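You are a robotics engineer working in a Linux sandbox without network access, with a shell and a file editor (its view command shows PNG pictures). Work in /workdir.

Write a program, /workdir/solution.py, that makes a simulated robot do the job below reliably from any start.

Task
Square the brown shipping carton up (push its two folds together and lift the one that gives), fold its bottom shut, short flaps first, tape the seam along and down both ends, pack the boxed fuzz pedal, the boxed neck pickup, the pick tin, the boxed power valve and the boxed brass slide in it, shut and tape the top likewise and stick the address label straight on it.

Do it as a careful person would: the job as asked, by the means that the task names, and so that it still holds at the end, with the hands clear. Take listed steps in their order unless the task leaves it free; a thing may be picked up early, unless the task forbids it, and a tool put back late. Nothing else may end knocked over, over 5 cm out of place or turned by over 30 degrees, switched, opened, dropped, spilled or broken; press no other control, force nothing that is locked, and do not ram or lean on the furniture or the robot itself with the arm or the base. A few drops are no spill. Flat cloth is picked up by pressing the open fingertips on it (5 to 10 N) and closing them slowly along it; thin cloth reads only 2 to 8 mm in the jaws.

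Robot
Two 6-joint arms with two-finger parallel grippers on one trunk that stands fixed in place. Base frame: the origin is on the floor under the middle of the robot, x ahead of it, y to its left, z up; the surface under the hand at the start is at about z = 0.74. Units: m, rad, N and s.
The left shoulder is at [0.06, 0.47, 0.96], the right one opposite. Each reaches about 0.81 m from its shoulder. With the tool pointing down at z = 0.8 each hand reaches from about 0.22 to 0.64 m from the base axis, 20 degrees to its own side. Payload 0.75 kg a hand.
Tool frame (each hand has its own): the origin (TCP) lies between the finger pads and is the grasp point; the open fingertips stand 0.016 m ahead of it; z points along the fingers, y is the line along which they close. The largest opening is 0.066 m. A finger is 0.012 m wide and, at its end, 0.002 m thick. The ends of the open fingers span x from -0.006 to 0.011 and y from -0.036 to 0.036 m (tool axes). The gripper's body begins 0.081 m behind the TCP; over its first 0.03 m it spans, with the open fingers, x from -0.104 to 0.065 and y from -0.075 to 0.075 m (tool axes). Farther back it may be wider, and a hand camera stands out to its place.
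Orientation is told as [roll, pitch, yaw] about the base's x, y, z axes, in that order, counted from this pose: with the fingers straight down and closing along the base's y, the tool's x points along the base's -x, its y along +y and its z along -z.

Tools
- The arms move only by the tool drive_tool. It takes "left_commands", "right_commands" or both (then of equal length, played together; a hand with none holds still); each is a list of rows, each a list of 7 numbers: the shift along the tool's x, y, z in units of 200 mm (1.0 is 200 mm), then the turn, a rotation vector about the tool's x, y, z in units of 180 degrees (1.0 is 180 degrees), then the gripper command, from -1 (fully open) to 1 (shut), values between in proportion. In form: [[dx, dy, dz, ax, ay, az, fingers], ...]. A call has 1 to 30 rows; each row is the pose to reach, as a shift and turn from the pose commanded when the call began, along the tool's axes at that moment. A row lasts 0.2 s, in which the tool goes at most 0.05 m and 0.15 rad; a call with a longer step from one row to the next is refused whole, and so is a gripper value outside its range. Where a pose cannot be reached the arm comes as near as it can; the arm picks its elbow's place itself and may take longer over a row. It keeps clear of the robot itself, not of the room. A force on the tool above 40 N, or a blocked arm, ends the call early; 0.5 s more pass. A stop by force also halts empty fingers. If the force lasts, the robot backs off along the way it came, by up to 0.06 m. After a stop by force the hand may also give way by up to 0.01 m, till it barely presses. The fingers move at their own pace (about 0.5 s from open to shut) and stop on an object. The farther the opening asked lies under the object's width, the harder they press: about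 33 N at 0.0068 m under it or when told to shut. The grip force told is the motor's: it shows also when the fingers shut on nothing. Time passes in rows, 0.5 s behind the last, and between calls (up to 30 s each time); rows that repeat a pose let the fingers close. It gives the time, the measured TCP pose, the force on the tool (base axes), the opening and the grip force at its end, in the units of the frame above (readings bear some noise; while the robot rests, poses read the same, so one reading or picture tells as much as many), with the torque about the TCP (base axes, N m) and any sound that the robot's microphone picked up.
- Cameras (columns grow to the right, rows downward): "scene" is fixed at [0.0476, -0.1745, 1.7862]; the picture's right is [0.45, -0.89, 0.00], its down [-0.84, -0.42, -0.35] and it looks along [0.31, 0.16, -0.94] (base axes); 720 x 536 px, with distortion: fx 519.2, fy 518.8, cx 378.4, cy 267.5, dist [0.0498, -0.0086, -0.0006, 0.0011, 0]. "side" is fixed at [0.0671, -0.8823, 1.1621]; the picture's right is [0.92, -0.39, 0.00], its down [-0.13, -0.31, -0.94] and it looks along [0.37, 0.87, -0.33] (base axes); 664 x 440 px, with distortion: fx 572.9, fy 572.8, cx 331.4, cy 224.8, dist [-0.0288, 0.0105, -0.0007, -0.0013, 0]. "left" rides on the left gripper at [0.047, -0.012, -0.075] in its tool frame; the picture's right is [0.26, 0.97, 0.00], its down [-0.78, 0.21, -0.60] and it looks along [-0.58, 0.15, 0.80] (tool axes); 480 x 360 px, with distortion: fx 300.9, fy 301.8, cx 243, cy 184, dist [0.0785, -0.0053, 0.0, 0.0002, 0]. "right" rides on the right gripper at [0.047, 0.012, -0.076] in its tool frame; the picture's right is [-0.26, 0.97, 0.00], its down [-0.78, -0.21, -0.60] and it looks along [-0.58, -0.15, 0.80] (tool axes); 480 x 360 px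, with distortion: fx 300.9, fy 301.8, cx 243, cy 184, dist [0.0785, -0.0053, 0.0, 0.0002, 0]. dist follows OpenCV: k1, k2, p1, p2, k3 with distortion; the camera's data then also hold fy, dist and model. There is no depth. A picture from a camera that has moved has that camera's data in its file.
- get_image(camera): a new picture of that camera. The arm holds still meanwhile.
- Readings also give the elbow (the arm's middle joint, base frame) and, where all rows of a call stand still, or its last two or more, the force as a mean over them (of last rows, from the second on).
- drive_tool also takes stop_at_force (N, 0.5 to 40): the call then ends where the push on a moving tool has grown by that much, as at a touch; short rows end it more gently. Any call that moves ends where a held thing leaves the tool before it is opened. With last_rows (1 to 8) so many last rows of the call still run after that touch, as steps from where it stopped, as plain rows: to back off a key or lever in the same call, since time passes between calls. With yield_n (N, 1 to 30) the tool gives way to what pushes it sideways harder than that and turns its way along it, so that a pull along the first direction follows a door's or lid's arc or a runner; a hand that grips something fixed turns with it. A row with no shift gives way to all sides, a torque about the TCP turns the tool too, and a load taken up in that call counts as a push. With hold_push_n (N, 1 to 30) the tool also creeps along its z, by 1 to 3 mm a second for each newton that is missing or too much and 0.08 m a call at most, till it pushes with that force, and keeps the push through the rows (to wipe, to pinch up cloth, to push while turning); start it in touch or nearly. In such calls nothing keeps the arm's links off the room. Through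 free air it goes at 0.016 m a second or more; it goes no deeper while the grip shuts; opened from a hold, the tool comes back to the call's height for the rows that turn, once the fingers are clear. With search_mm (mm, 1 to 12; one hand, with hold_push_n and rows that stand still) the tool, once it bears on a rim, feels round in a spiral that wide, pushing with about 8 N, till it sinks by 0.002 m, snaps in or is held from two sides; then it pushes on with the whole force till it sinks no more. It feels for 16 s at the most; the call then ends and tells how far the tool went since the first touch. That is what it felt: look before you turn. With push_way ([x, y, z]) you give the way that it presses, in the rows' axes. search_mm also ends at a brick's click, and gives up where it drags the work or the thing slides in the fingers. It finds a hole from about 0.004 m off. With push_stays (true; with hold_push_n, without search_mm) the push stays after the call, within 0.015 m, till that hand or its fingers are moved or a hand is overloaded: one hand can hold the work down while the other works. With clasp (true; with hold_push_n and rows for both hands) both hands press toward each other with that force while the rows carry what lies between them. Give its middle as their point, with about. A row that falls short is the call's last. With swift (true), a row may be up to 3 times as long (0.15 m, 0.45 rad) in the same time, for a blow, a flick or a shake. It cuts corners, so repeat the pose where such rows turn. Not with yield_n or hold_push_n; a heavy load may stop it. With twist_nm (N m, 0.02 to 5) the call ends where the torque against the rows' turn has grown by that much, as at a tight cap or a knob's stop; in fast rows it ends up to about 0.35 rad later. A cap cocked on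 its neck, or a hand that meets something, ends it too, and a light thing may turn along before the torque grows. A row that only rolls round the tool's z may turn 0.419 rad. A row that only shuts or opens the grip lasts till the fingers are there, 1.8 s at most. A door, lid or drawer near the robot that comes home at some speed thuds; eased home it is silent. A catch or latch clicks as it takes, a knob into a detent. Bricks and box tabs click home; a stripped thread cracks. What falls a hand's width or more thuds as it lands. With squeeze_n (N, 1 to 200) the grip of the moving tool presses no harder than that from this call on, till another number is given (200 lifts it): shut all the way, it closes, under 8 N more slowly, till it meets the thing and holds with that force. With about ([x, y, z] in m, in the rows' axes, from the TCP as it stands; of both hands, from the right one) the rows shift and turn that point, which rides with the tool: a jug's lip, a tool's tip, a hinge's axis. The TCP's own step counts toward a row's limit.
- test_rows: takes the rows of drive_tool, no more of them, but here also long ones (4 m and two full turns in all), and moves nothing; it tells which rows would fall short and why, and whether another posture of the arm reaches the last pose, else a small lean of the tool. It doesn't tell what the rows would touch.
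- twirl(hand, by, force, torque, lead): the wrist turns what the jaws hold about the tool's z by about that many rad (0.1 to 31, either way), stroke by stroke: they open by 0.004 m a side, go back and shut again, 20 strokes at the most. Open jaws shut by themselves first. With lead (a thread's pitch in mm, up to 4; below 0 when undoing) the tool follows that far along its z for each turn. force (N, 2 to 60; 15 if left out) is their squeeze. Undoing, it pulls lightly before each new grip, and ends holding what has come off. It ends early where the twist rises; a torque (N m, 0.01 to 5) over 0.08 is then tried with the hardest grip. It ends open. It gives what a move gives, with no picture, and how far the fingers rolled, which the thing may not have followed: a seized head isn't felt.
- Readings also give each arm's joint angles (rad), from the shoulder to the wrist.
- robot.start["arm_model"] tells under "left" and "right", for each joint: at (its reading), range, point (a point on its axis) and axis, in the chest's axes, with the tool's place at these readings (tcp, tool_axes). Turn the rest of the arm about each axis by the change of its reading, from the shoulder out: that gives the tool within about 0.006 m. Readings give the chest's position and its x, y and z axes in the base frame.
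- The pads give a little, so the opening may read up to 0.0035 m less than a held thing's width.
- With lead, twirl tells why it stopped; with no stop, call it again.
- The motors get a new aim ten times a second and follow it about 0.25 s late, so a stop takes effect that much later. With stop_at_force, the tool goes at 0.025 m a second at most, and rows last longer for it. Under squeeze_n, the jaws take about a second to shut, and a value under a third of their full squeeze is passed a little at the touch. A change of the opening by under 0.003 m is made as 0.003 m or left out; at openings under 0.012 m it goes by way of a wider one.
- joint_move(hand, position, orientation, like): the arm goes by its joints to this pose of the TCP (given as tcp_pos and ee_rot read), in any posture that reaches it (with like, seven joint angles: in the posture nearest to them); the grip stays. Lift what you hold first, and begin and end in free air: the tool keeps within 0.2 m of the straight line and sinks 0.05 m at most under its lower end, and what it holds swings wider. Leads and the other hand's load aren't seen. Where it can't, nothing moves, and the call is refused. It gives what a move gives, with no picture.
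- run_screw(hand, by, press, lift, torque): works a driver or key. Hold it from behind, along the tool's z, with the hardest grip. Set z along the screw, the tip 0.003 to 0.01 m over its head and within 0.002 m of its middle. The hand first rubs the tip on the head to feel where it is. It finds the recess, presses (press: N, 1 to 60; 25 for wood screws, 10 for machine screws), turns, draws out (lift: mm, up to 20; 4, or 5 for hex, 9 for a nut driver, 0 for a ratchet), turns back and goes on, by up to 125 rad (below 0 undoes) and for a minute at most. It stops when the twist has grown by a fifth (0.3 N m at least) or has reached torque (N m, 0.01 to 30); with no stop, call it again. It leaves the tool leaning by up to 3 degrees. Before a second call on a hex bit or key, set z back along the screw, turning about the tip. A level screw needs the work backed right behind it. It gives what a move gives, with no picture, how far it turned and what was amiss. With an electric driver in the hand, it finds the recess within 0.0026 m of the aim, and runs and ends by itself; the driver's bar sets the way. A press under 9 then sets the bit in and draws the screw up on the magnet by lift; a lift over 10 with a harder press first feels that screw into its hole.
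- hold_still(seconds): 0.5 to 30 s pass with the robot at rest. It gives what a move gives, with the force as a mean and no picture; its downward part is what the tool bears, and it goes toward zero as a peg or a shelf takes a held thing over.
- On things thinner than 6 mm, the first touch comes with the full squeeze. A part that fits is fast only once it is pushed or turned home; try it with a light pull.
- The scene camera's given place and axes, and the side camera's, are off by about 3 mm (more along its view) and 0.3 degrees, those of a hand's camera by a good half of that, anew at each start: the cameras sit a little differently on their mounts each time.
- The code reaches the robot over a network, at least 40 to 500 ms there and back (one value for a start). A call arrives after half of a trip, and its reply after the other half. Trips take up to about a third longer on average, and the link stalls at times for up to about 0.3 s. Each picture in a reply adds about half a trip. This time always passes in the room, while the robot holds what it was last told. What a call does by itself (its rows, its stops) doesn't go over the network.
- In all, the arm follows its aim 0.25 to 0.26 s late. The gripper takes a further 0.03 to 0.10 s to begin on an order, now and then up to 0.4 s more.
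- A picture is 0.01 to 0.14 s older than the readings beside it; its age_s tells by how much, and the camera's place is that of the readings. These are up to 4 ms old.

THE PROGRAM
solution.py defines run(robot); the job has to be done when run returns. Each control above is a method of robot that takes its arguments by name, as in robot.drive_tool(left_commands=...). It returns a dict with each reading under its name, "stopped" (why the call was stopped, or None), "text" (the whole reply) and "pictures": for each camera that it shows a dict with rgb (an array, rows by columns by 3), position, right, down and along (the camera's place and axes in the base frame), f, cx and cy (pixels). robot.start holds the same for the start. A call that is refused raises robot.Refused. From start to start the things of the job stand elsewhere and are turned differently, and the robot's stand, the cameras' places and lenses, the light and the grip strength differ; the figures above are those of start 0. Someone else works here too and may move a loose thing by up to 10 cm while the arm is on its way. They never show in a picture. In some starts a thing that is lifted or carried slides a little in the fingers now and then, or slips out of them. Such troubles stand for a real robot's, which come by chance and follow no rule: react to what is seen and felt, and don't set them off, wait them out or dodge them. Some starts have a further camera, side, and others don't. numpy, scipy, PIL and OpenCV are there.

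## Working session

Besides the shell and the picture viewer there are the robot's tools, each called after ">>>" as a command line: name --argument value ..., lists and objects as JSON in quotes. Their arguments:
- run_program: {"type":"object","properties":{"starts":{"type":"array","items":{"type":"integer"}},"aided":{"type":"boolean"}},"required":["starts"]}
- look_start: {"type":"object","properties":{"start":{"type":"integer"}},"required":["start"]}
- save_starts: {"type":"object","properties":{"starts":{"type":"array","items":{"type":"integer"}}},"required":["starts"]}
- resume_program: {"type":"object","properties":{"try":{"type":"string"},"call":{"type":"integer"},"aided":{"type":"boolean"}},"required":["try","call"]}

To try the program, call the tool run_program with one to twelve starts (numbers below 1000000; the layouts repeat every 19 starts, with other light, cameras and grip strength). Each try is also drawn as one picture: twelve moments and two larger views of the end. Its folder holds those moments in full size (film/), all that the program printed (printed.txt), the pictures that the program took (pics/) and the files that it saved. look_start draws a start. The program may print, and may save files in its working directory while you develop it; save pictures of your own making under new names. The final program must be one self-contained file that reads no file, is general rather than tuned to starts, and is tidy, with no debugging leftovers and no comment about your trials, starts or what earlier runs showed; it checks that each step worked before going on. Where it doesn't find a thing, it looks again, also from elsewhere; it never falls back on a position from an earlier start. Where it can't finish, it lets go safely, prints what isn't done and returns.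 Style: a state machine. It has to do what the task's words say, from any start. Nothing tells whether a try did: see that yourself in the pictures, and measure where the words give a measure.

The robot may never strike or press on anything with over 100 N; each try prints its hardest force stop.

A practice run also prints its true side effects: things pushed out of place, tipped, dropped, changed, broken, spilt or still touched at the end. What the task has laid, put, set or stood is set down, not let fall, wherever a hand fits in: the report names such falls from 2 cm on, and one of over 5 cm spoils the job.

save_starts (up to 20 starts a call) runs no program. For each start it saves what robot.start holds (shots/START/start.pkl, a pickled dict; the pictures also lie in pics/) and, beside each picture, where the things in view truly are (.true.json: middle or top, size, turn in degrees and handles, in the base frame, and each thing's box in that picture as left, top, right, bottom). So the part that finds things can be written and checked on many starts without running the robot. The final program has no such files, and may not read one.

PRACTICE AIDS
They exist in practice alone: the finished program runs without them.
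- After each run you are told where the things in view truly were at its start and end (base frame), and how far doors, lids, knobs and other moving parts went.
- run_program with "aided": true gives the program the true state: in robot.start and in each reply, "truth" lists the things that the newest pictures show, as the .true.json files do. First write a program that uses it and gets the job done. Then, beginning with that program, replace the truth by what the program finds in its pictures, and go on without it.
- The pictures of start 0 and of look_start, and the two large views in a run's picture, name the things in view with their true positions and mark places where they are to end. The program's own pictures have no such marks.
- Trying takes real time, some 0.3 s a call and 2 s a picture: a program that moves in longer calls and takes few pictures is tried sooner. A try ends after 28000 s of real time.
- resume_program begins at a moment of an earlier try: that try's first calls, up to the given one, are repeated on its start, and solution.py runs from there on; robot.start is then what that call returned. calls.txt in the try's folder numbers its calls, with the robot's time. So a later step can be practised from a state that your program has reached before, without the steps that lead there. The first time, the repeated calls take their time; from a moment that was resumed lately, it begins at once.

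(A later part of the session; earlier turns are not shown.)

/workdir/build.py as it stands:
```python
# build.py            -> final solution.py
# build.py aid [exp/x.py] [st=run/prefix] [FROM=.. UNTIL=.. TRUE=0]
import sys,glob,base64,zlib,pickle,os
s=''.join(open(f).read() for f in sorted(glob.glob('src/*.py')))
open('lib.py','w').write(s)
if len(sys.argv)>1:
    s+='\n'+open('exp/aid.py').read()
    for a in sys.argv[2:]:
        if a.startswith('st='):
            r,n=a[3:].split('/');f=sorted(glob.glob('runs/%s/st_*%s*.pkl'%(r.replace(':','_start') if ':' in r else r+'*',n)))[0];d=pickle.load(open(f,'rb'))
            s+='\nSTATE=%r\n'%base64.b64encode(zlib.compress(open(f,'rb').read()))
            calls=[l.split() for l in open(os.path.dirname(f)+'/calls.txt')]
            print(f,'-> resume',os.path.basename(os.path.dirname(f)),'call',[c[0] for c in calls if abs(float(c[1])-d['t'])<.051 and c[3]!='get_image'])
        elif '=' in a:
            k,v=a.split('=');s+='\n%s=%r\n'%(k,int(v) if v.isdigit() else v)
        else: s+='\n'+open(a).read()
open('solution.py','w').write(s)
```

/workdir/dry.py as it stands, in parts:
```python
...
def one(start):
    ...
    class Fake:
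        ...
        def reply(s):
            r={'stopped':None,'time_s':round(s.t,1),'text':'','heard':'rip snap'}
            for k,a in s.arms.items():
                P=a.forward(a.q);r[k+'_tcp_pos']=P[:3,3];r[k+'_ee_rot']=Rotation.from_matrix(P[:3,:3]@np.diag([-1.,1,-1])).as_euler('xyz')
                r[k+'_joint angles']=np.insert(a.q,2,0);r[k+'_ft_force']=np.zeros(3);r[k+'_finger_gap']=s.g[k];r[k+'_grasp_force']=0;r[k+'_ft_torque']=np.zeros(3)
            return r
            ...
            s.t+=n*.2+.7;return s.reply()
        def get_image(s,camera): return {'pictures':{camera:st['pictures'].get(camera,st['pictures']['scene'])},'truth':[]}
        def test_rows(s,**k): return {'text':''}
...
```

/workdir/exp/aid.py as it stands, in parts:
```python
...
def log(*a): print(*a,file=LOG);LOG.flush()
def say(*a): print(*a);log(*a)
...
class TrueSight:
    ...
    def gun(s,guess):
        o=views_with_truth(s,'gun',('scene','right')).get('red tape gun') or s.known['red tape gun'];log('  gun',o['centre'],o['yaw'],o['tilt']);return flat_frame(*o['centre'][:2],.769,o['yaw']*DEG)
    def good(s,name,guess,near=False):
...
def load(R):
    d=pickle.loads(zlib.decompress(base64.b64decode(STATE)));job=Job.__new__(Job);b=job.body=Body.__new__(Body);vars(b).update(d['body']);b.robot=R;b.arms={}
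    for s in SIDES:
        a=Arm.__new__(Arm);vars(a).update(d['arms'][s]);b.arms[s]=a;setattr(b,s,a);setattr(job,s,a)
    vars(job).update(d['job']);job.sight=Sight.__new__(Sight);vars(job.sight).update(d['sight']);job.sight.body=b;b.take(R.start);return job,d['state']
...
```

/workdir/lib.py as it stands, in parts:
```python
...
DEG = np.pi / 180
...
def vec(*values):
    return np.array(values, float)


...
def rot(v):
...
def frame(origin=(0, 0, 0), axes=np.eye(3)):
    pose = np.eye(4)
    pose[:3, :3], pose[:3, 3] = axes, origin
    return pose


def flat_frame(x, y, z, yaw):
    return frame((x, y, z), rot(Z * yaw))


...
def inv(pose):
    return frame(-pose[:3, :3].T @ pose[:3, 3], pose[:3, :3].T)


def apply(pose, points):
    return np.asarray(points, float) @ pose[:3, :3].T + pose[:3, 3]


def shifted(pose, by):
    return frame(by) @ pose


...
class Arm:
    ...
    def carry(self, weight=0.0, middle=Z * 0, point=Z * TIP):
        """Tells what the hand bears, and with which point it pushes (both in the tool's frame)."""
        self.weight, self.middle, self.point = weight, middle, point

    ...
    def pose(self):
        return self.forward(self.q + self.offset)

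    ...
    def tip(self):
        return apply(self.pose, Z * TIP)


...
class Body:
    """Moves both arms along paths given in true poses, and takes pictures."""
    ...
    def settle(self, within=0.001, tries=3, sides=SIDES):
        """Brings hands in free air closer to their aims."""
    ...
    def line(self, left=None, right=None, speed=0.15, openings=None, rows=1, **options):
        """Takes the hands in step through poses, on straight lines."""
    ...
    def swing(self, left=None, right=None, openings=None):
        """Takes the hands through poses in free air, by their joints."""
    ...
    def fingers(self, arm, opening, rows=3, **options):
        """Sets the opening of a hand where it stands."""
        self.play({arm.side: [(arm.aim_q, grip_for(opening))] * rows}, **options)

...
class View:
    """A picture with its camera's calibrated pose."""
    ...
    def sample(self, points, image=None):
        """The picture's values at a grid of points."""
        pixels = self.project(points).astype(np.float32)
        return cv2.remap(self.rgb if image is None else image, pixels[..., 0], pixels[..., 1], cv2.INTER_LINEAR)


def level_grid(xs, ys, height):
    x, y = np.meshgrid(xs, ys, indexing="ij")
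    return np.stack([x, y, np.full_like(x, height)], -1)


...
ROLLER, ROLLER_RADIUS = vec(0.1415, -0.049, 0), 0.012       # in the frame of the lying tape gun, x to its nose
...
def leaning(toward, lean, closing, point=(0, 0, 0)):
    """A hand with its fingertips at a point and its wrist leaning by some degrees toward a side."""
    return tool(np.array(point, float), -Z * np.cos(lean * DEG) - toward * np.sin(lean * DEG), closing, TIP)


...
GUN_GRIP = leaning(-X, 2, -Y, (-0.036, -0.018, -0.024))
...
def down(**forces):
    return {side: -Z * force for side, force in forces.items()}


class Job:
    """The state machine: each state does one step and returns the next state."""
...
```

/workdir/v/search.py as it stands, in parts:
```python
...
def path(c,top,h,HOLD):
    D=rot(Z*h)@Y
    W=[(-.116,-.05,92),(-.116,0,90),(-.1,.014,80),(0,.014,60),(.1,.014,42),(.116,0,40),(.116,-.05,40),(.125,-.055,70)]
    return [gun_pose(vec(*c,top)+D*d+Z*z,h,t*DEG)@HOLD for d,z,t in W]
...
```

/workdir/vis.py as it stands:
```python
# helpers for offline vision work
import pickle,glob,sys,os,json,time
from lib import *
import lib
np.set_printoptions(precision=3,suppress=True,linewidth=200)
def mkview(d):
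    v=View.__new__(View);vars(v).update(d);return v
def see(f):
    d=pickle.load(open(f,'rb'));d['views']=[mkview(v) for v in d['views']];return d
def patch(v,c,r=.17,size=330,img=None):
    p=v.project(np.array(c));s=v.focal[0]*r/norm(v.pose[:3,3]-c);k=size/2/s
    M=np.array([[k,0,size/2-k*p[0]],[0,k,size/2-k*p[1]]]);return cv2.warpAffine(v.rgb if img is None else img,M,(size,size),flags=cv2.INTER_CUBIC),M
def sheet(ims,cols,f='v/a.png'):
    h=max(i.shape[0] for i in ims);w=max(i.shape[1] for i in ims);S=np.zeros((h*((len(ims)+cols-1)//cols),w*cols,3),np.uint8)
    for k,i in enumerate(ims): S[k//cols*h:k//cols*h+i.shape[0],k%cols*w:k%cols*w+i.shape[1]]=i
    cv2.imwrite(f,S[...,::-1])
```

```bash
cd /workdir; grep -n "take_gun\|heldgun\|  gun" runs/067_start8/log.txt | cut -c1-330; grep -n "take_gun" runs/063_start6/log.txt | cut -c1-200|tail -3; grep -i "grasp" -r runs/067_start8/calls.txt | head -3; sed -n 190,196p runs/067_start8/calls.txt | cut -c1-250; python3 - <<'E'
from vis import *
ims=[]
for f in sorted(glob.glob('runs/067_start8/see_*gun*')):
    d=see(f)
    for v in d['views']:
        o=d['truth'].get('red tape gun')
        ims.append(patch(v,np.array(o['centre']),.2,480)[0][60:420] if v.camera=='scene' else v.rgb)
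sheet(ims[2:],2)
E
```

```text
12:  gun [0.43, -0.147, 0.769] 6.0 0
132:157  221.9 take_gun:928 | [ 0.472 -0.163  0.975] F[-6. -5. -3.] g0.0655  
133:  gun [0.43, -0.147, 0.769] 6.0 0
134:160  223.4 take_gun:931 | [ 0.395 -0.174  0.842] F[ 4.  3. -2.] g0.0396  
135:161  224.2 take_gun:932 | [ 0.394 -0.176  0.841] F[ 4.  4. -1.] g0.0396  
136:162  224.9 take_gun:932 | [ 0.394 -0.179  0.841] F[ 4.  3. -3.] g0.0396  
137:163  225.7 take_gun:932 | [ 0.393 -0.177  0.841] F[ 5.  4. -2.] g0.0396  
138:164  227.2 take_gun:933 | [ 0.394 -0.176  0.764] F[0. 1. 2.] g0.0396  
139:165  228.0 take_gun:934 | [ 0.392 -0.177  0.761] F[-1. -0.  1.] g0.0396  
140:166  229.5 take_gun:935 | [ 0.391 -0.176  0.761] F[-2. -1.  3.] g0.0219  
141:167  232.7 take_gun:937 | [ 0.418 -0.179  1.059] F[-6. -5. -7.] g0.0219  
144:  heldgun {'name': 'red tape gun', 'centre': [0.515, -0.104, 1.107], 'size': [0.307, 0.125, 0.058], 'yaw': 63.0, 'tilt': 135, 'foot_top_z': [0.976, 1.237], 'handles': [[0.469, -0.156, 1.172]]} [ 0.504 -0.128  1.113]
332:361  641.1 take_gun:913 | [ 0.317 -0.23   0.76 ] F[-1. -0.  2.] g0.0398  
333:362  642.8 take_gun:915 | [ 0.317 -0.23   0.76 ] F[0. 0. 5.] g0.0219  
334:363  646.0 take_gun:917 | [ 0.343 -0.232  1.057] F[ 1.  1. -6.] g0.0219  Traceback (most recent call last):
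  File "<stdin>", line 7, in <module>
TypeError: 'NoneType' object is not subscriptable
```

View /workdir/v/a.png

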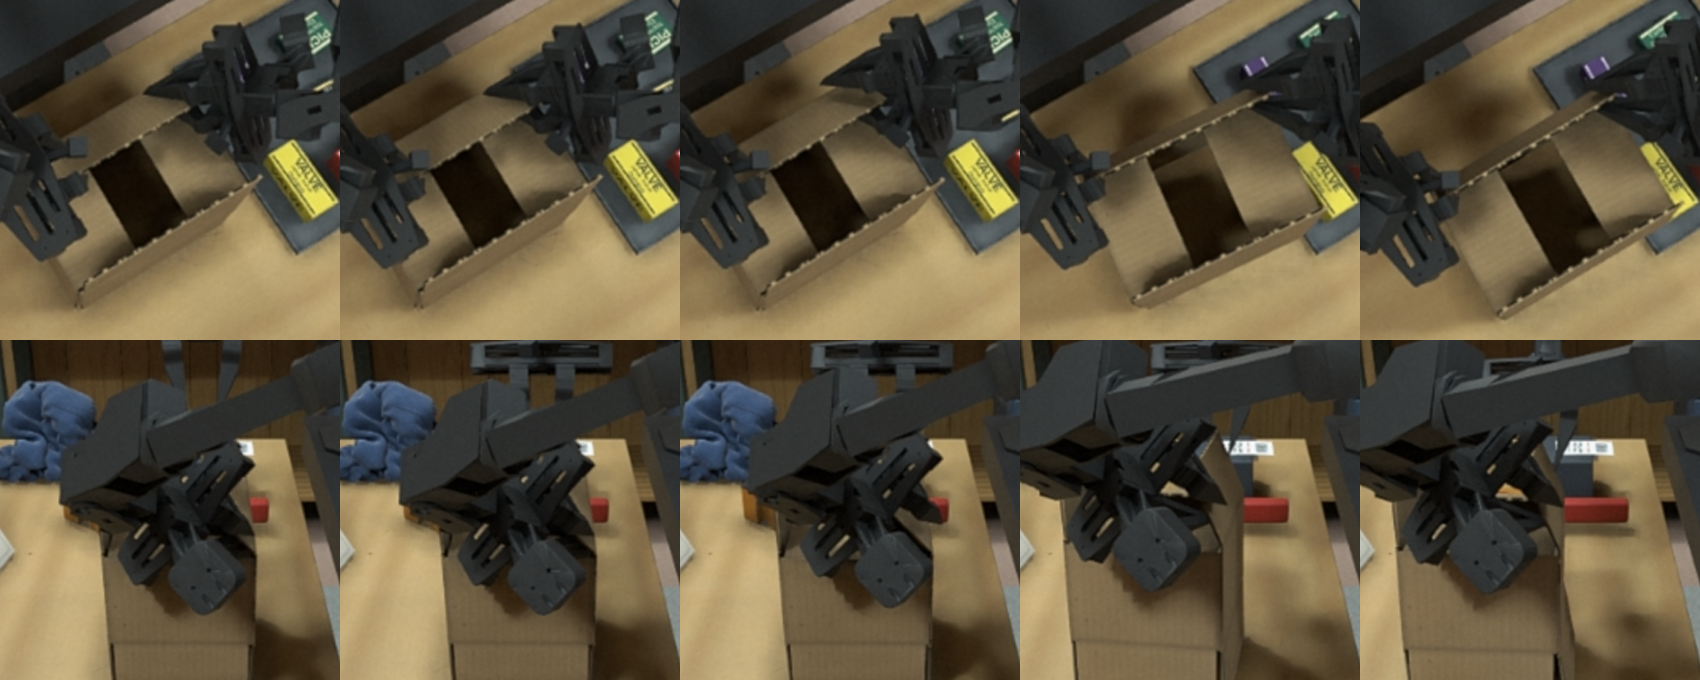

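```bash
cd /workdir; python3 - <<'E'
from vis import *
ims=[]
for f in sorted(glob.glob('runs/067_start8/see_*gun*'))[1:]:
    d=see(f)
    for v in d['views']:
        o=d['truth'].get('red tape gun')
        ims.append(patch(v,np.array(o['centre']),.2,480)[0][60:420] if v.camera=='scene' else v.rgb)
sheet(ims,2)
E
```

```text
Traceback (most recent call last):
  File "<stdin>", line 7, in <module>
TypeError: 'NoneType' object is not subscriptable
```

View /workdir/v/a.png

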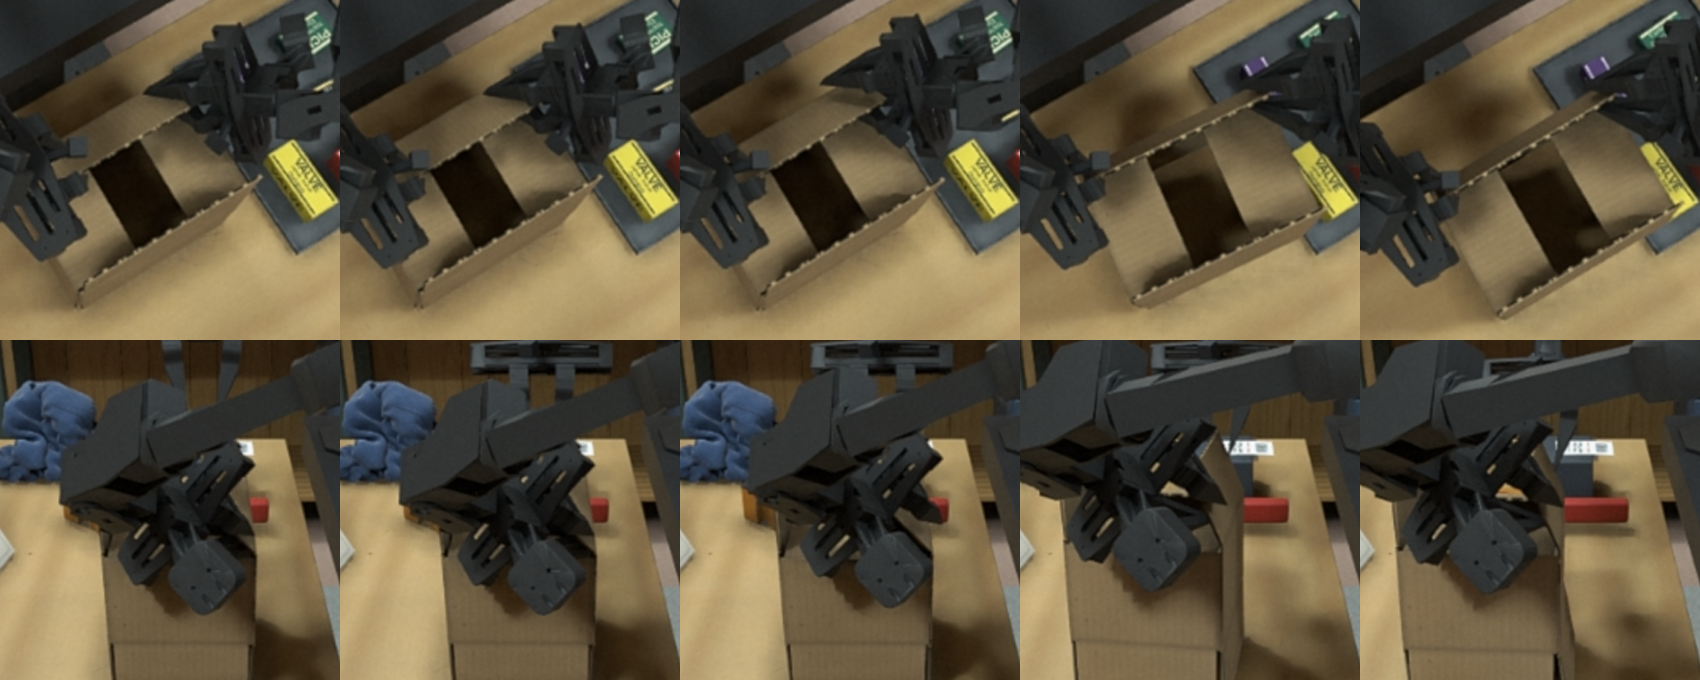

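```bash
cd /workdir; echo "if os.path.exists('v/a.png'): os.remove('v/a.png')" >> vis.py; python3 - <<'E'
from vis import *
ims=[]
for f in sorted(glob.glob('runs/067_start8/see_*gun*'))[1:]:
    d=see(f)
    for v in d['views']:
        c=vec(.43,-.147,.769) if 'held' not in f else vec(.515,-.104,1.107)
        ims.append(patch(v,c,.2,480)[0][60:420] if v.camera=='scene' else v.rgb)
sheet(ims,2)
E
```

```text
(no output)
```

View /workdir/v/a.png

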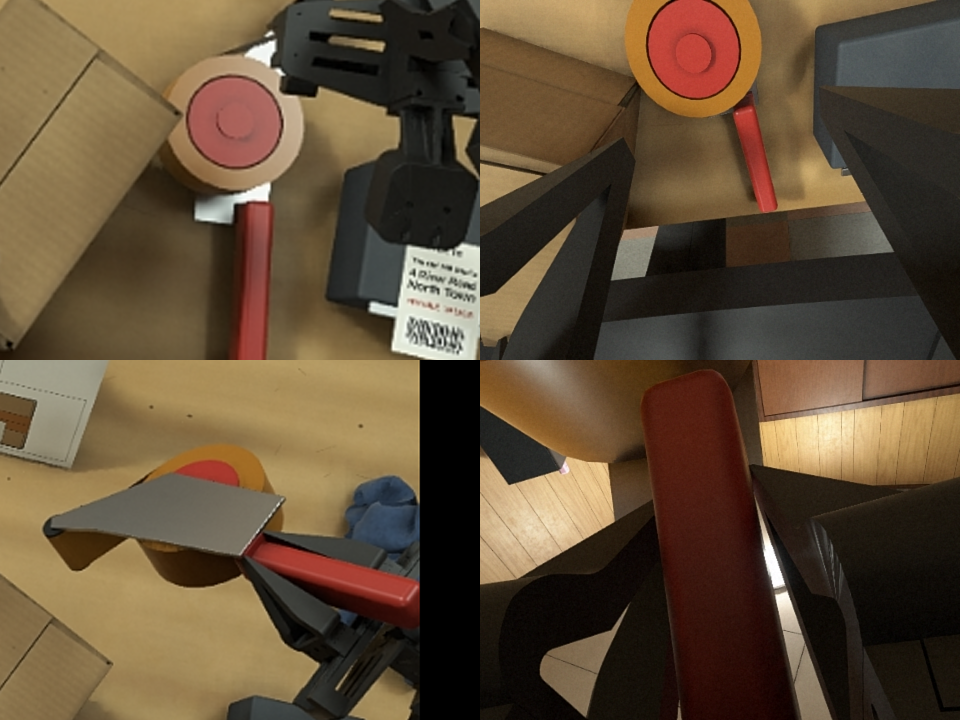

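```bash
cd /workdir; cat > exp/v2.py <<'E'
def gun(job,tag):
    R=job.body.robot;R.T={}
    for c in job.cams:
        if c!='left': R.get_image(c)
    o=R.T.get('red tape gun')
    if not o: say(tag,'unseen');return
    G=job.right.pose@inv(GUN_GRIP)
    say(tag,o['centre'],o['yaw'],o['tilt'],'centre in nominal',(apply(inv(G),o['centre'])*1e3).round(),'handle',(apply(inv(G),o['handles'][0])*1e3).round(),'grasp',job.body.reply['right_grasp_force'],job.right.opening)
    return o
def lifts(self):
    body=self.body
    for k,(dx,dz) in enumerate(((0,0),(0,0),(0,-.003),(.004,0))):
        grip = self.gun @ shifted(GUN_GRIP,(dx,0,dz))
        body.swing(right=shifted(grip, Z * 0.08), openings=dict(right=0.04))
        body.settle(sides=["right"])
        body.line(right=grip, speed=0.08, free=True)
        body.settle(sides=["right"])
        body.fingers(self.right, 0, rows=5, squeeze_n=200)
        gun(self,'gripped')
        self.right.carry(4.0, apply(inv(GUN_GRIP), (0.02, 0, 0)), apply(inv(GUN_GRIP), ROLLER))
        body.line(right=[shifted(grip, by) for by in ((0.003, 0, 0.01), (0.025, 0, 0.04), (0.025, 0, 0.12))], speed=0.12,holding=True)
        gun(self,'lifted')
        body.line(right=[shifted(grip, by) for by in ((0.025, 0, 0.2), (0.025, 0, 0.12))], speed=0.2,holding=True)
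        gun(self,'later')
        body.line(right=[shifted(grip, (0.025, 0, 0.04)), shifted(grip, (0.003, 0, 0.015))], speed=0.08, holding=True)
        self.right.carry()
        body.line(right=grip, speed=0.04, rows=5)
        body.fingers(self.right, 0.04, rows=4)
        body.line(right=shifted(grip, Z * 0.15), speed=0.1, free=True)
        o=gun(self,'back')
        if o: self.gun=flat_frame(*o['centre'][:2],.769,o['yaw']*DEG)
Job.lifts=lifts
E
python3 build.py aid exp/v2.py st=067:8/_tape FROM=lifts; ls runs/067_start8/st_*;  sed -i "s/return {'pictures':{camera/s.sz=0;return {'pictures':{camera/" dry.py; python3 dry.py 8
```

```text
runs/067_start8/st_01881_turn_to_tape.pkl -> resume 067_start8 call ['137']
runs/067_start8/st_00000_survey.pkl
runs/067_start8/st_00253_centre.pkl
runs/067_start8/st_00458_centre.pkl
runs/067_start8/st_00570_centre.pkl
runs/067_start8/st_00602_square.pkl
runs/067_start8/st_00974_stand_up.pkl
runs/067_start8/st_01218_fold.pkl
runs/067_start8/st_01881_turn_to_tape.pkl
runs/067_start8/st_02062_tape.pkl
start 8 [0.43  0.422] dry ok: 73 s, 39 calls
    lifts r-finger-gun -11@1246
1246 body.line(right=grip, speed=0.04, rows=5)
```

```bash
cd /workdir; python3 build.py aid exp/v2.py st=067:8/02062 FROM=lifts; python3 dry.py 8
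```

```text
runs/067_start8/st_02062_tape.pkl -> resume 067_start8 call ['149']
start 8 [0.43  0.422] dry ok: 68 s, 39 calls
    lifts r-finger-gun -11@1246
1246 body.line(right=grip, speed=0.04, rows=5)
```

>>> resume_program --try "067_start8" --call 149 --aided true

```text
start 8: the program ran to its end; ended at 282 s after 97 calls; force stops 0; side effects: none; picture: runs/071_start8/film.png
truly, at the start (base frame, m): brown shipping carton middle [0.403, 0.162, 0.742], turned -70.0 degrees; boxed fuzz pedal middle [0.515, 0.457, 0.768], turned -88.0 degrees; brown shipping carton inside top [0.361, 0.147, 0.813], turned -70.0 degrees; boxed neck pickup middle [0.432, 0.462, 0.759], turned -93.0 degrees; pick tin middle [0.35, 0.472, 0.754], turned -85.0 degrees; boxed power valve middle [0.495, 0.359, 0.762], turned 1.0 degrees; boxed brass slide middle [0.365, 0.37, 0.759], turned -4.0 degrees; address label middle [0.362, -0.3, 0.815], turned -90.0 degrees; brown shipping carton back bottom flap middle [0.368, 0.001, 0.751], turned to 0.0 degrees (shut 90.0, open 0.0); brown shipping carton back wall middle [0.45, 0.03, 0.751], turned to 178.0 degrees (shut 90.0, open 0.0); brown shipping carton front bottom flap middle [0.322, 0.133, 0.742], turned to 0.0 degrees (shut 90.0, open 0.0); red tape gun middle [0.43, -0.147, 0.769], turned 6.0 degrees; brown shipping carton left bottom flap middle [0.315, 0.163, 0.748], turned to 0.0 degrees (shut 90.0, open 0.0); brown shipping carton back top flap middle [0.531, 0.059, 0.751], turned to 0.0 degrees (shut 90.0, open 0.0); brown shipping carton left wall middle [0.393, 0.19, 0.748], turned to 2.0 degrees (shut 90.0, open 0.0); order tray middle [0.43, 0.422, 0.746], turned -90.0 degrees
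truly, at the end (base frame, m): brown shipping carton middle [0.346, -0.024, 0.861], turned -25.0 degrees; boxed fuzz pedal middle [0.515, 0.457, 0.768], turned -88.0 degrees; brown shipping carton inside top [0.376, 0.041, 0.906], turned -25.0 degrees; boxed neck pickup middle [0.432, 0.462, 0.759], turned -93.0 degrees; pick tin middle [0.35, 0.472, 0.754], turned -85.0 degrees; boxed power valve middle [0.495, 0.359, 0.762], turned 1.0 degrees; boxed brass slide middle [0.365, 0.37, 0.759], turned -4.0 degrees; address label middle [0.362, -0.3, 0.815], turned -90.0 degrees; red tape gun middle [0.442, -0.166, 0.769], turned 2.0 degrees; brown shipping carton left bottom flap middle [0.319, 0.066, 0.909], turned to 88.6 degrees (shut 90.0, open 0.0); brown shipping carton back bottom flap middle [0.403, 0.082, 0.939], turned to 41.2 degrees (shut 90.0, open 0.0); label feeder middle [0.4, -0.3, 0.777], turned -90.0 degrees; brown shipping carton left wall middle [0.287, 0.083, 0.861], turned to 87.3 degrees (shut 90.0, open 0.0); brown shipping carton front bottom flap middle [0.358, 0.002, 0.934], turned to 52.6 degrees (shut 90.0, open 0.0); brown shipping carton back wall middle [0.413, 0.103, 0.861], turned to 92.7 degrees (shut 90.0, open 0.0); brown shipping carton right wall middle [0.471, -0.004, 0.861], turned to 87.3 degrees (shut 90.0, open 0.0)
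truly, parts that move: brown shipping carton back bottom flap turns from 90 (shut) to 0 (open) degrees: 0 at the start, -1.4 to 85.1 on the way, 41.2 at the end; brown shipping carton back wall turns from 90 (shut) to 0 (open) degrees: 178 at the start, 45 to 178 on the way, 92.7 at the end; brown shipping carton front bottom flap turns from 90 (shut) to 0 (open) degrees: 0 at the start, -1.4 to 90.3 on the way, 52.6 at the end; brown shipping carton left bottom flap turns from 90 (shut) to 0 (open) degrees: 0 at the start, 0 to 112.6 on the way, 88.6 at the end; brown shipping carton back top flap turns from 90 (shut) to 0 (open) degrees: 0 at the start, -1.6 to 2.3 on the way, 0.5 at the end; brown shipping carton left wall turns from 90 (shut) to 0 (open) degrees: 2 at the start, 2 to 135 on the way, 87.3 at the end; brown shipping carton left top flap turns from 90 (shut) to 0 (open) degrees: 0 at the start, 0 to 0 on the way, 0 at the end; brown shipping carton front top flap turns from 90 (shut) to 0 (open) degrees: 0 at the start, -1 to 4.7 on the way, 0.6 at the end
gripped [0.43, -0.15, 0.769] 6.0 0 centre in nominal [ 0. -4. -0.] handle [-92. -22.  -1.] grasp 33.5 0.0219
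lifted [0.457, -0.153, 0.858] 6.0 41 centre in nominal [  3.  -6. -29.] handle [-68. -22.  31.] grasp 32.4 0.0219
later [0.459, -0.152, 0.864] 6.0 44 centre in nominal [  2.  -5. -33.] handle [-64. -22.  33.] grasp 33.3 0.0219
back [0.432, -0.151, 0.769] 5.0 0 centre in nominal [   5.   -6. -150.] handle [ -89.  -21. -150.] grasp 0.0 0.0398
gripped [0.433, -0.155, 0.769] 6.0 0 centre in nominal [ 1. -4. -0.] handle [-92. -22.  -0.] grasp 33.2 0.0219
lifted [0.459, -0.157, 0.857] 5.0 40 centre in nominal [  3.  -5. -29.] handle [-68. -22.  31.] grasp 33.0 0.0221
later [0.462, -0.157, 0.862] 5.0 44 centre in nominal [  2.  -6. -33.] handle [-64. -22.  33.] grasp 33.2 0.0219
back [0.436, -0.156, 0.769] 4.0 0 centre in nominal [   7.   -7. -148.] handle [ -87.  -22. -149.] grasp 0.0 0.0398
gripped [0.436, -0.158, 0.769] 5.0 0 centre in nominal [-0. -3.  2.] handle [-93. -22.   2.] grasp 32.9 0.0219
lifted [0.464, -0.162, 0.867] 4.0 23 centre in nominal [  5.  -6. -14.] handle [-82. -22.  22.] grasp 33.5 0.0219
later [0.467, -0.162, 0.87] 3.0 25 centre in nominal [  5.  -6. -16.] handle [-80. -22.  22.] grasp 33.1 0.0219
back [0.439, -0.161, 0.769] 3.0 0 centre in nominal [   6.   -7. -144.] handle [ -88.  -22. -145.] grasp 0.1 0.0398
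gripped [0.439, -0.164, 0.769] 4.0 0 centre in nominal [-4. -4.  1.] handle [-97. -22.   1.] grasp 33.0 0.0221
lifted [0.468, -0.167, 0.875] 3.0 18 centre in nominal [  1.  -6. -10.] handle [-89. -23.  17.] grasp 33.1 0.0219
later [0.47, -0.168, 0.879] 2.0 18 centre in nominal [  1.  -6. -11.] handle [-88. -22.  17.] grasp 32.6 0.0219
back [0.442, -0.166, 0.769] 2.0 0 centre in nominal [   2.   -6. -148.] handle [ -92.  -22. -148.] grasp 0.1 0.0398
```

```bash
cd /workdir; cat runs/071*/printed.txt
```

```text
gripped [0.43, -0.15, 0.769] 6.0 0 centre in nominal [ 0. -4. -0.] handle [-92. -22.  -1.] grasp 33.5 0.0219
lifted [0.457, -0.153, 0.858] 6.0 41 centre in nominal [  3.  -6. -29.] handle [-68. -22.  31.] grasp 32.4 0.0219
later [0.459, -0.152, 0.864] 6.0 44 centre in nominal [  2.  -5. -33.] handle [-64. -22.  33.] grasp 33.3 0.0219
back [0.432, -0.151, 0.769] 5.0 0 centre in nominal [   5.   -6. -150.] handle [ -89.  -21. -150.] grasp 0.0 0.0398
gripped [0.433, -0.155, 0.769] 6.0 0 centre in nominal [ 1. -4. -0.] handle [-92. -22.  -0.] grasp 33.2 0.0219
lifted [0.459, -0.157, 0.857] 5.0 40 centre in nominal [  3.  -5. -29.] handle [-68. -22.  31.] grasp 33.0 0.0221
later [0.462, -0.157, 0.862] 5.0 44 centre in nominal [  2.  -6. -33.] handle [-64. -22.  33.] grasp 33.2 0.0219
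back [0.436, -0.156, 0.769] 4.0 0 centre in nominal [   7.   -7. -148.] handle [ -87.  -22. -149.] grasp 0.0 0.0398
gripped [0.436, -0.158, 0.769] 5.0 0 centre in nominal [-0. -3.  2.] handle [-93. -22.   2.] grasp 32.9 0.0219
lifted [0.464, -0.162, 0.867] 4.0 23 centre in nominal [  5.  -6. -14.] handle [-82. -22.  22.] grasp 33.5 0.0219
later [0.467, -0.162, 0.87] 3.0 25 centre in nominal [  5.  -6. -16.] handle [-80. -22.  22.] grasp 33.1 0.0219
back [0.439, -0.161, 0.769] 3.0 0 centre in nominal [   6.   -7. -144.] handle [ -88.  -22. -145.] grasp 0.1 0.0398
gripped [0.439, -0.164, 0.769] 4.0 0 centre in nominal [-4. -4.  1.] handle [-97. -22.   1.] grasp 33.0 0.0221
lifted [0.468, -0.167, 0.875] 3.0 18 centre in nominal [  1.  -6. -10.] handle [-89. -23.  17.] grasp 33.1 0.0219
later [0.47, -0.168, 0.879] 2.0 18 centre in nominal [  1.  -6. -11.] handle [-88. -22.  17.] grasp 32.6 0.0219
back [0.442, -0.166, 0.769] 2.0 0 centre in nominal [   2.   -6. -148.] handle [ -92.  -22. -148.] grasp 0.1 0.0398
```

```bash
cd /workdir; cat > exp/v3.py <<'E'
exec_v2=1
def gun(job,tag):
    R=job.body.robot;R.T={}
    for c in job.cams:
        if c!='left': R.get_image(c)
    o=R.T.get('red tape gun')
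    if not o: log(tag,'unseen');return
    G=flat_frame(*o['centre'],o['yaw']*DEG)@frame(axes=rot(Y*o['tilt']*DEG))
    log(tag,o['centre'],o['yaw'],o['tilt'],'tip in gun',(apply(inv(G),job.right.tip)*1e3).round(1),'tool z',G[:3,:3].T@job.right.pose[:3,2],job.right.opening)
    return o
def lifts(self):
    body=self.body
    for k,(tilt,x,op) in enumerate(((2,-.026,.034),(6,-.026,.034),(10,-.024,.034),(6,-.026,.026))):
        def at(x,z): return self.gun@leaning(-X,tilt,-Y,(x,-.016,z))
        body.swing(right=at(-.044,.06), openings=dict(right=0.04))
        body.settle(sides=["right"])
        body.line(right=at(-.044,-.018), speed=0.08, free=True)
        body.line(right=at(-.044,-.03), speed=0.03, pushes=down(right=3),openings=dict(right=op))
        z=self.right.tip[2]-.769;log('== tilt',tilt,'touch',z)
        body.line(right=at(-.044,z+.0015), rows=2, pushes=down(right=0))
        body.line(right=at(x,z+.0015), speed=.03, pushes=dict(right=X*2))
        gun(self,'slid')
        body.fingers(self.right, 0, rows=5, squeeze_n=200)
        gun(self,'gripped');grip=self.right.aim
        self.right.carry(4.0, apply(inv(GUN_GRIP), (0.02, 0, 0)), apply(inv(GUN_GRIP), ROLLER))
        body.line(right=[shifted(grip, by) for by in ((0.003, 0, 0.01), (0.025, 0, 0.04), (0.025, 0, 0.12))], speed=0.12,holding=True)
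        gun(self,'lifted')
        body.line(right=[shifted(grip, by) for by in ((0.025, 0, 0.2), (0.025, 0, 0.12))], speed=0.2,holding=True)
        gun(self,'later')
        grip=shifted(grip,(-.01,0.002,0))
        body.line(right=[shifted(grip, (0.025, 0, 0.04)), shifted(grip, (0.003, 0, 0.015))], speed=0.08, holding=True)
        self.right.carry()
        body.line(right=grip, speed=0.04, rows=5)
        body.fingers(self.right, 0.04, rows=4)
        body.line(right=[shifted(grip,(-.006,0,.01)),shifted(grip, (-.01,0,0.15))], speed=0.1, free=True)
        o=gun(self,'back')
        if o: self.gun=flat_frame(*o['centre'][:2],.769,o['yaw']*DEG)
Job.lifts=lifts
E
python3 build.py aid exp/v3.py st=067:8/02062 FROM=lifts; python3 dry.py 8
```

```text
runs/067_start8/st_02062_tape.pkl -> resume 067_start8 call ['149']
start 8 [0.43  0.422] dry ok: 83 s, 51 calls
    lifts r-finger-gun -9@1242
1242 body.fingers(self.right, 0, rows=5, squeeze_n=200)
```

>>> resume_program --try "067_start8" --call 149 --aided true

```text
start 8: the program ran to its end; ended at 295 s after 120 calls; force stops 0; side effects: none; picture: runs/072_start8/film.png
truly, at the start (base frame, m): brown shipping carton middle [0.403, 0.162, 0.742], turned -70.0 degrees; boxed fuzz pedal middle [0.515, 0.457, 0.768], turned -88.0 degrees; brown shipping carton inside top [0.361, 0.147, 0.813], turned -70.0 degrees; boxed neck pickup middle [0.432, 0.462, 0.759], turned -93.0 degrees; pick tin middle [0.35, 0.472, 0.754], turned -85.0 degrees; boxed power valve middle [0.495, 0.359, 0.762], turned 1.0 degrees; boxed brass slide middle [0.365, 0.37, 0.759], turned -4.0 degrees; address label middle [0.362, -0.3, 0.815], turned -90.0 degrees; brown shipping carton back bottom flap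 middle [0.368, 0.001, 0.751], turned to 0.0 degrees (shut 90.0, open 0.0); brown shipping carton back wall middle [0.45, 0.03, 0.751], turned to 178.0 degrees (shut 90.0, open 0.0); brown shipping carton front bottom flap middle [0.322, 0.133, 0.742], turned to 0.0 degrees (shut 90.0, open 0.0); red tape gun middle [0.43, -0.147, 0.769], turned 6.0 degrees; brown shipping carton left bottom flap middle [0.315, 0.163, 0.748], turned to 0.0 degrees (shut 90.0, open 0.0); brown shipping carton back top flap middle [0.531, 0.059, 0.751], turned to 0.0 degrees (shut 90.0, open 0.0); brown shipping carton left wall middle [0.393, 0.19, 0.748], turned to 2.0 degrees (shut 90.0, open 0.0); order tray middle [0.43, 0.422, 0.746], turned -90.0 degrees
truly, at the end (base frame, m): brown shipping carton middle [0.346, -0.024, 0.861], turned -25.0 degrees; boxed fuzz pedal middle [0.515, 0.457, 0.768], turned -88.0 degrees; brown shipping carton inside top [0.376, 0.041, 0.906], turned -25.0 degrees; boxed neck pickup middle [0.432, 0.462, 0.759], turned -93.0 degrees; pick tin middle [0.35, 0.472, 0.754], turned -85.0 degrees; boxed power valve middle [0.495, 0.359, 0.762], turned 1.0 degrees; boxed brass slide middle [0.365, 0.37, 0.759], turned -4.0 degrees; address label middle [0.362, -0.3, 0.815], turned -90.0 degrees; red tape gun middle [0.441, -0.147, 0.769], turned 3.0 degrees; brown shipping carton left bottom flap middle [0.319, 0.066, 0.909], turned to 88.6 degrees (shut 90.0, open 0.0); brown shipping carton back bottom flap middle [0.403, 0.082, 0.939], turned to 41.2 degrees (shut 90.0, open 0.0); brown shipping carton front bottom flap middle [0.358, 0.002, 0.934], turned to 52.6 degrees (shut 90.0, open 0.0); brown shipping carton left wall middle [0.287, 0.083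, 0.861], turned to 87.3 degrees (shut 90.0, open 0.0); brown shipping carton right bottom flap middle [0.44, 0.013, 0.909], turned to 88.4 degrees (shut 90.0, open 0.0); brown shipping carton right wall middle [0.471, -0.004, 0.861], turned to 87.3 degrees (shut 90.0, open 0.0); label feeder middle [0.4, -0.3, 0.777], turned -90.0 degrees
truly, parts that move: brown shipping carton back bottom flap turns from 90 (shut) to 0 (open) degrees: 0 at the start, 0 to 41.2 on the way, 41.2 at the end; brown shipping carton back wall turns from 90 (shut) to 0 (open) degrees: 178 at the start, 92.7 to 178 on the way, 92.7 at the end; brown shipping carton front bottom flap turns from 90 (shut) to 0 (open) degrees: 0 at the start, 0 to 52.6 on the way, 52.6 at the end; brown shipping carton left bottom flap turns from 90 (shut) to 0 (open) degrees: 0 at the start, 0 to 88.6 on the way, 88.6 at the end; brown shipping carton back top flap turns from 90 (shut) to 0 (open) degrees: 0 at the start, 0 to 0 on the way, 0 at the end; brown shipping carton left wall turns from 90 (shut) to 0 (open) degrees: 2 at the start, 2 to 87.3 on the way, 87.3 at the end; brown shipping carton right bottom flap turns from 90 (shut) to 0 (open) degrees: 88.4 at the start, 88.4 to 88.4 on the way, 88.4 at the end; brown shipping carton right wall turns from 90 (shut) to 0 (open) degrees: 87.3 at the start, 87.3 to 87.3 on the way, 87.3 at the end
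```

```bash
cd /workdir; grep -v "lifts:" runs/072*/log.txt | cut -c1-170
```

```text
== lifts 206.2
== tilt 2 touch -0.030441683671793673
slid [0.447, -0.146, 0.769] 7.0 0 tip in gun [-43.1 -13.7 -28. ] tool z [ 0.035 -0.002 -0.999] 0.0336
gripped [0.447, -0.146, 0.769] 6.0 0 tip in gun [-42.8 -13.9 -28.3] tool z [ 0.031  0.004 -1.   ] 0.0209
lifted [0.472, -0.149, 0.881] 6.0 5 tip in gun [-42.4 -12.6 -28.4] tool z [ 0.109 -0.002 -0.994] 0.0207
later [0.474, -0.148, 0.886] 5.0 4 tip in gun [-43.1 -12.8 -27.7] tool z [ 0.103  0.008 -0.995] 0.0207
back [0.439, -0.146, 0.769] 6.0 0 tip in gun [-56.2 -11.1 119.6] tool z [ 0.032 -0.001 -0.999] 0.0398
== tilt 6 touch -0.03019957426868458
slid [0.457, -0.145, 0.769] 7.0 0 tip in gun [-43.4 -14.9 -28.1] tool z [ 0.098  0.004 -0.995] 0.0338
gripped [0.459, -0.148, 0.769] 6.0 1 tip in gun [-43.1 -13.1 -29.4] tool z [ 0.116  0.003 -0.993] 0.0207
lifted [0.481, -0.15, 0.882] 5.0 5 tip in gun [-42.3 -13.  -29.1] tool z [ 0.176 -0.    -0.984] 0.0207
later [0.485, -0.15, 0.886] 5.0 4 tip in gun [-43.2 -12.9 -28.4] tool z [ 0.174  0.002 -0.985] 0.0207
back [0.448, -0.147, 0.769] 5.0 0 tip in gun [-55.2 -11.6 119.3] tool z [ 0.096  0.005 -0.995] 0.0398
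== tilt 10 touch -0.029848031107237882
slid [0.457, -0.146, 0.769] 6.0 0 tip in gun [-32.2 -14.7 -26.3] tool z [ 0.175  0.002 -0.984] 0.0338
gripped [0.458, -0.147, 0.769] 6.0 0 tip in gun [-32.  -13.9 -25.7] tool z [ 0.175  0.002 -0.985] 0.0219
lifted [0.481, -0.151, 0.877] 4.0 7 tip in gun [-30.9 -12.2 -25.2] tool z [ 0.283  0.002 -0.959] 0.0219
later [0.484, -0.149, 0.884] 4.0 7 tip in gun [-31.6 -12.7 -24.8] tool z [ 0.292  0.009 -0.957] 0.0219
back [0.448, -0.146, 0.769] 4.0 0 tip in gun [-46.6 -14.4 119.7] tool z [ 0.166  0.005 -0.986] 0.0398
== tilt 6 touch -0.027338324341158904
slid [0.45, -0.148, 0.769] 4.0 0 tip in gun [-26.  -14.1 -24.1] tool z [ 0.104  0.002 -0.995] 0.0258
gripped [0.45, -0.148, 0.769] 4.0 0 tip in gun [-25.7 -14.  -24.1] tool z [ 0.104  0.002 -0.995] 0.0219
lifted [0.475, -0.152, 0.88] 3.0 8 tip in gun [-24.8 -12.1 -24.1] tool z [ 0.235 -0.001 -0.972] 0.0219
later [0.48, -0.15, 0.866] 3.0 42 tip in gun [-23.1 -12.8 -21.3] tool z [ 0.743  0.005 -0.669] 0.0219
back [0.441, -0.147, 0.769] 3.0 0 tip in gun [-39.4 -12.6 122.5] tool z [ 0.103  0.006 -0.995] 0.0398
```

```bash
cd /workdir
python3 - <<'E'
from vis import *
ims=[]
for f in ['00570','00974','01218','01881','02062']:
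    fs=sorted(g for g in glob.glob('runs/067_start8/see_*') if 'survey' not in g and os.path.basename(g)[4:9]>=f)
    d=see(fs[0]);print(fs[0])
    c=d['truth'].get('c');c=np.array(d['guess'][:3,3]);c[2]=min(c[2],.86)
    ims+=[patch(v,c,.24,360)[0] if v.camera=='scene' else v.rgb for v in d['views']]
ims=[np.hstack(ims[k:k+3]) for k in range(0,len(ims),3)]
sheet([ims[0],ims[1],ims[2],ims[4]],1)
E
```

```text
runs/067_start8/see_00602_flat.pkl
runs/067_start8/see_01009_lying.pkl
runs/067_start8/see_01309_standing.pkl
runs/067_start8/see_01933_standing.pkl
runs/067_start8/see_02120_standing.pkl
```

View /workdir/v/a.png

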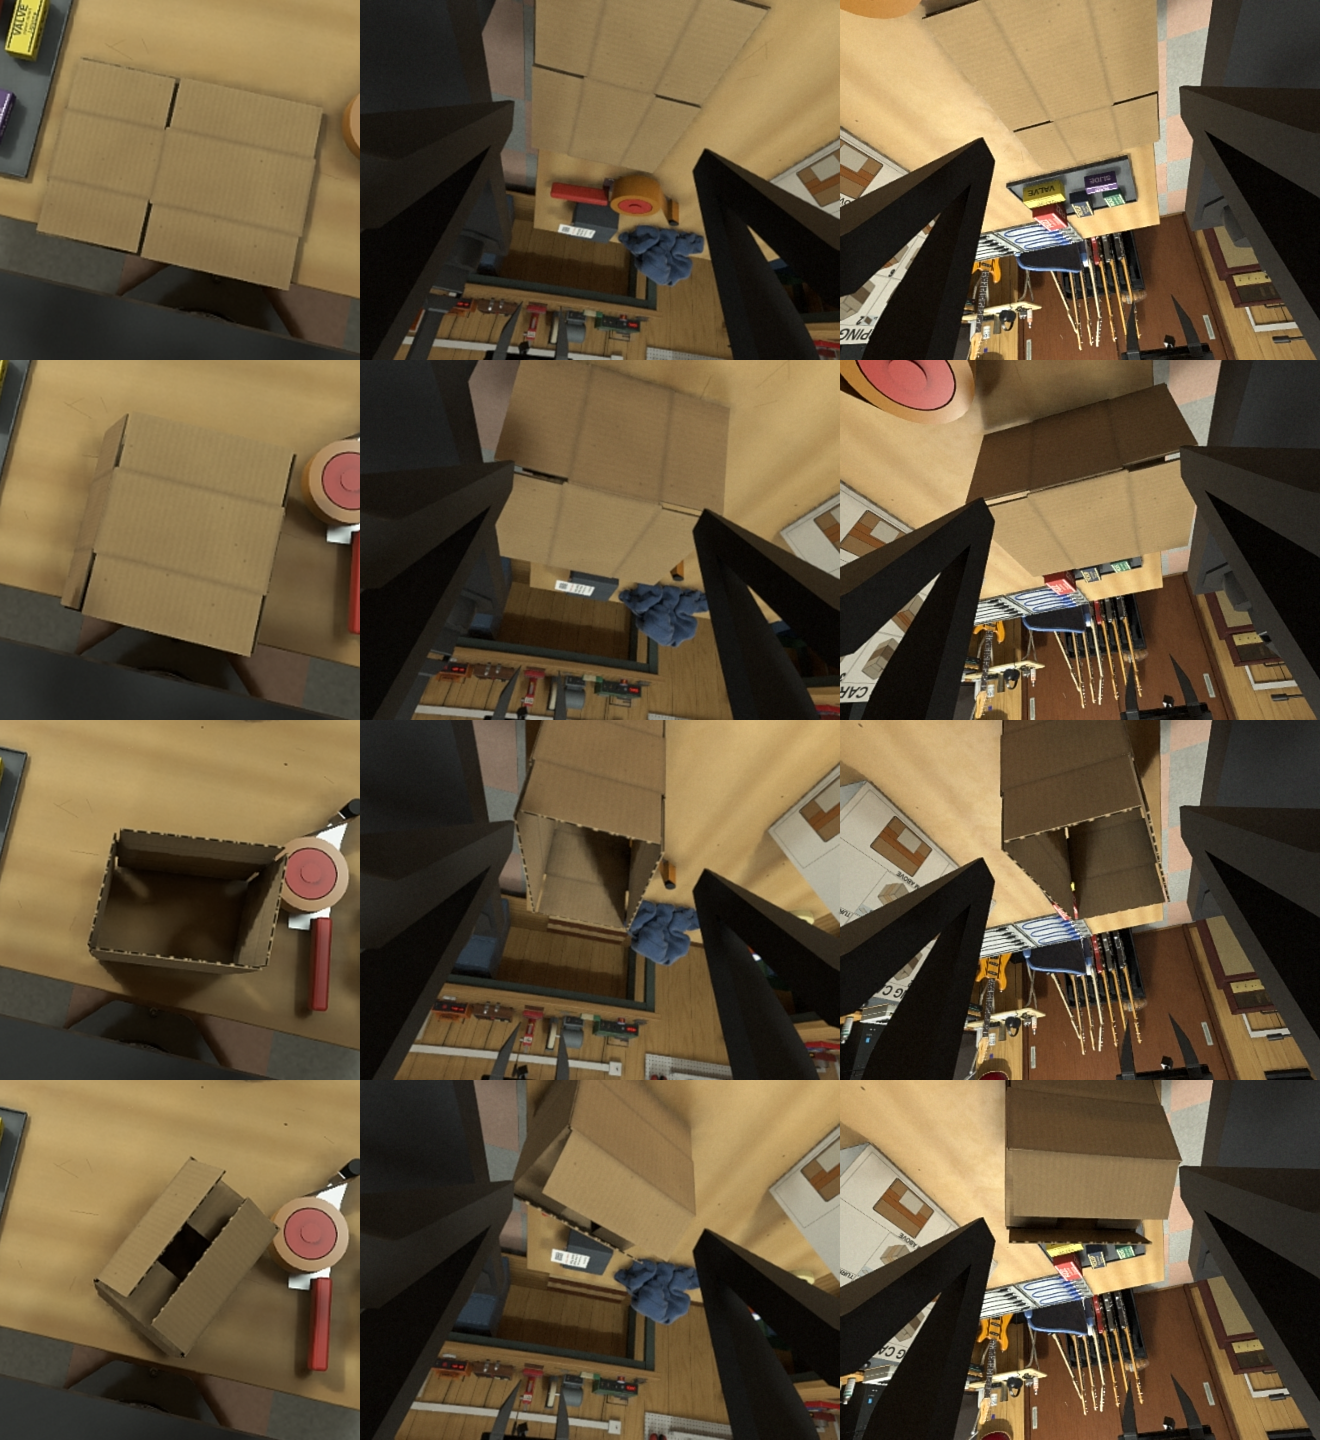

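```bash
cd /workdir; python3 - <<'E'
from vis import *
LAY=pickle.load(open('layouts.pkl','rb'))
def startview(s,c):
    j=pickle.load(open('shots/%d/start.pkl'%s,'rb'))['pictures'][c]
    return View(j,'side',None)
ims=[]
for s in range(19):
    v=startview(s,'scene');L=LAY[s]
    T=np.array(L['order tray']['centre'][:2]) if 'order tray' in L else np.array(L['address label']['centre'][:2])+(.068,.722)
    g=level_grid(T[0]+np.arange(.16,-.16,-.0016),T[1]+np.arange(.14,-.9,-.0016),.765)
    ims.append(v.sample(g))
sheet(ims[:18],3)
E
```

```text
(no output)
```

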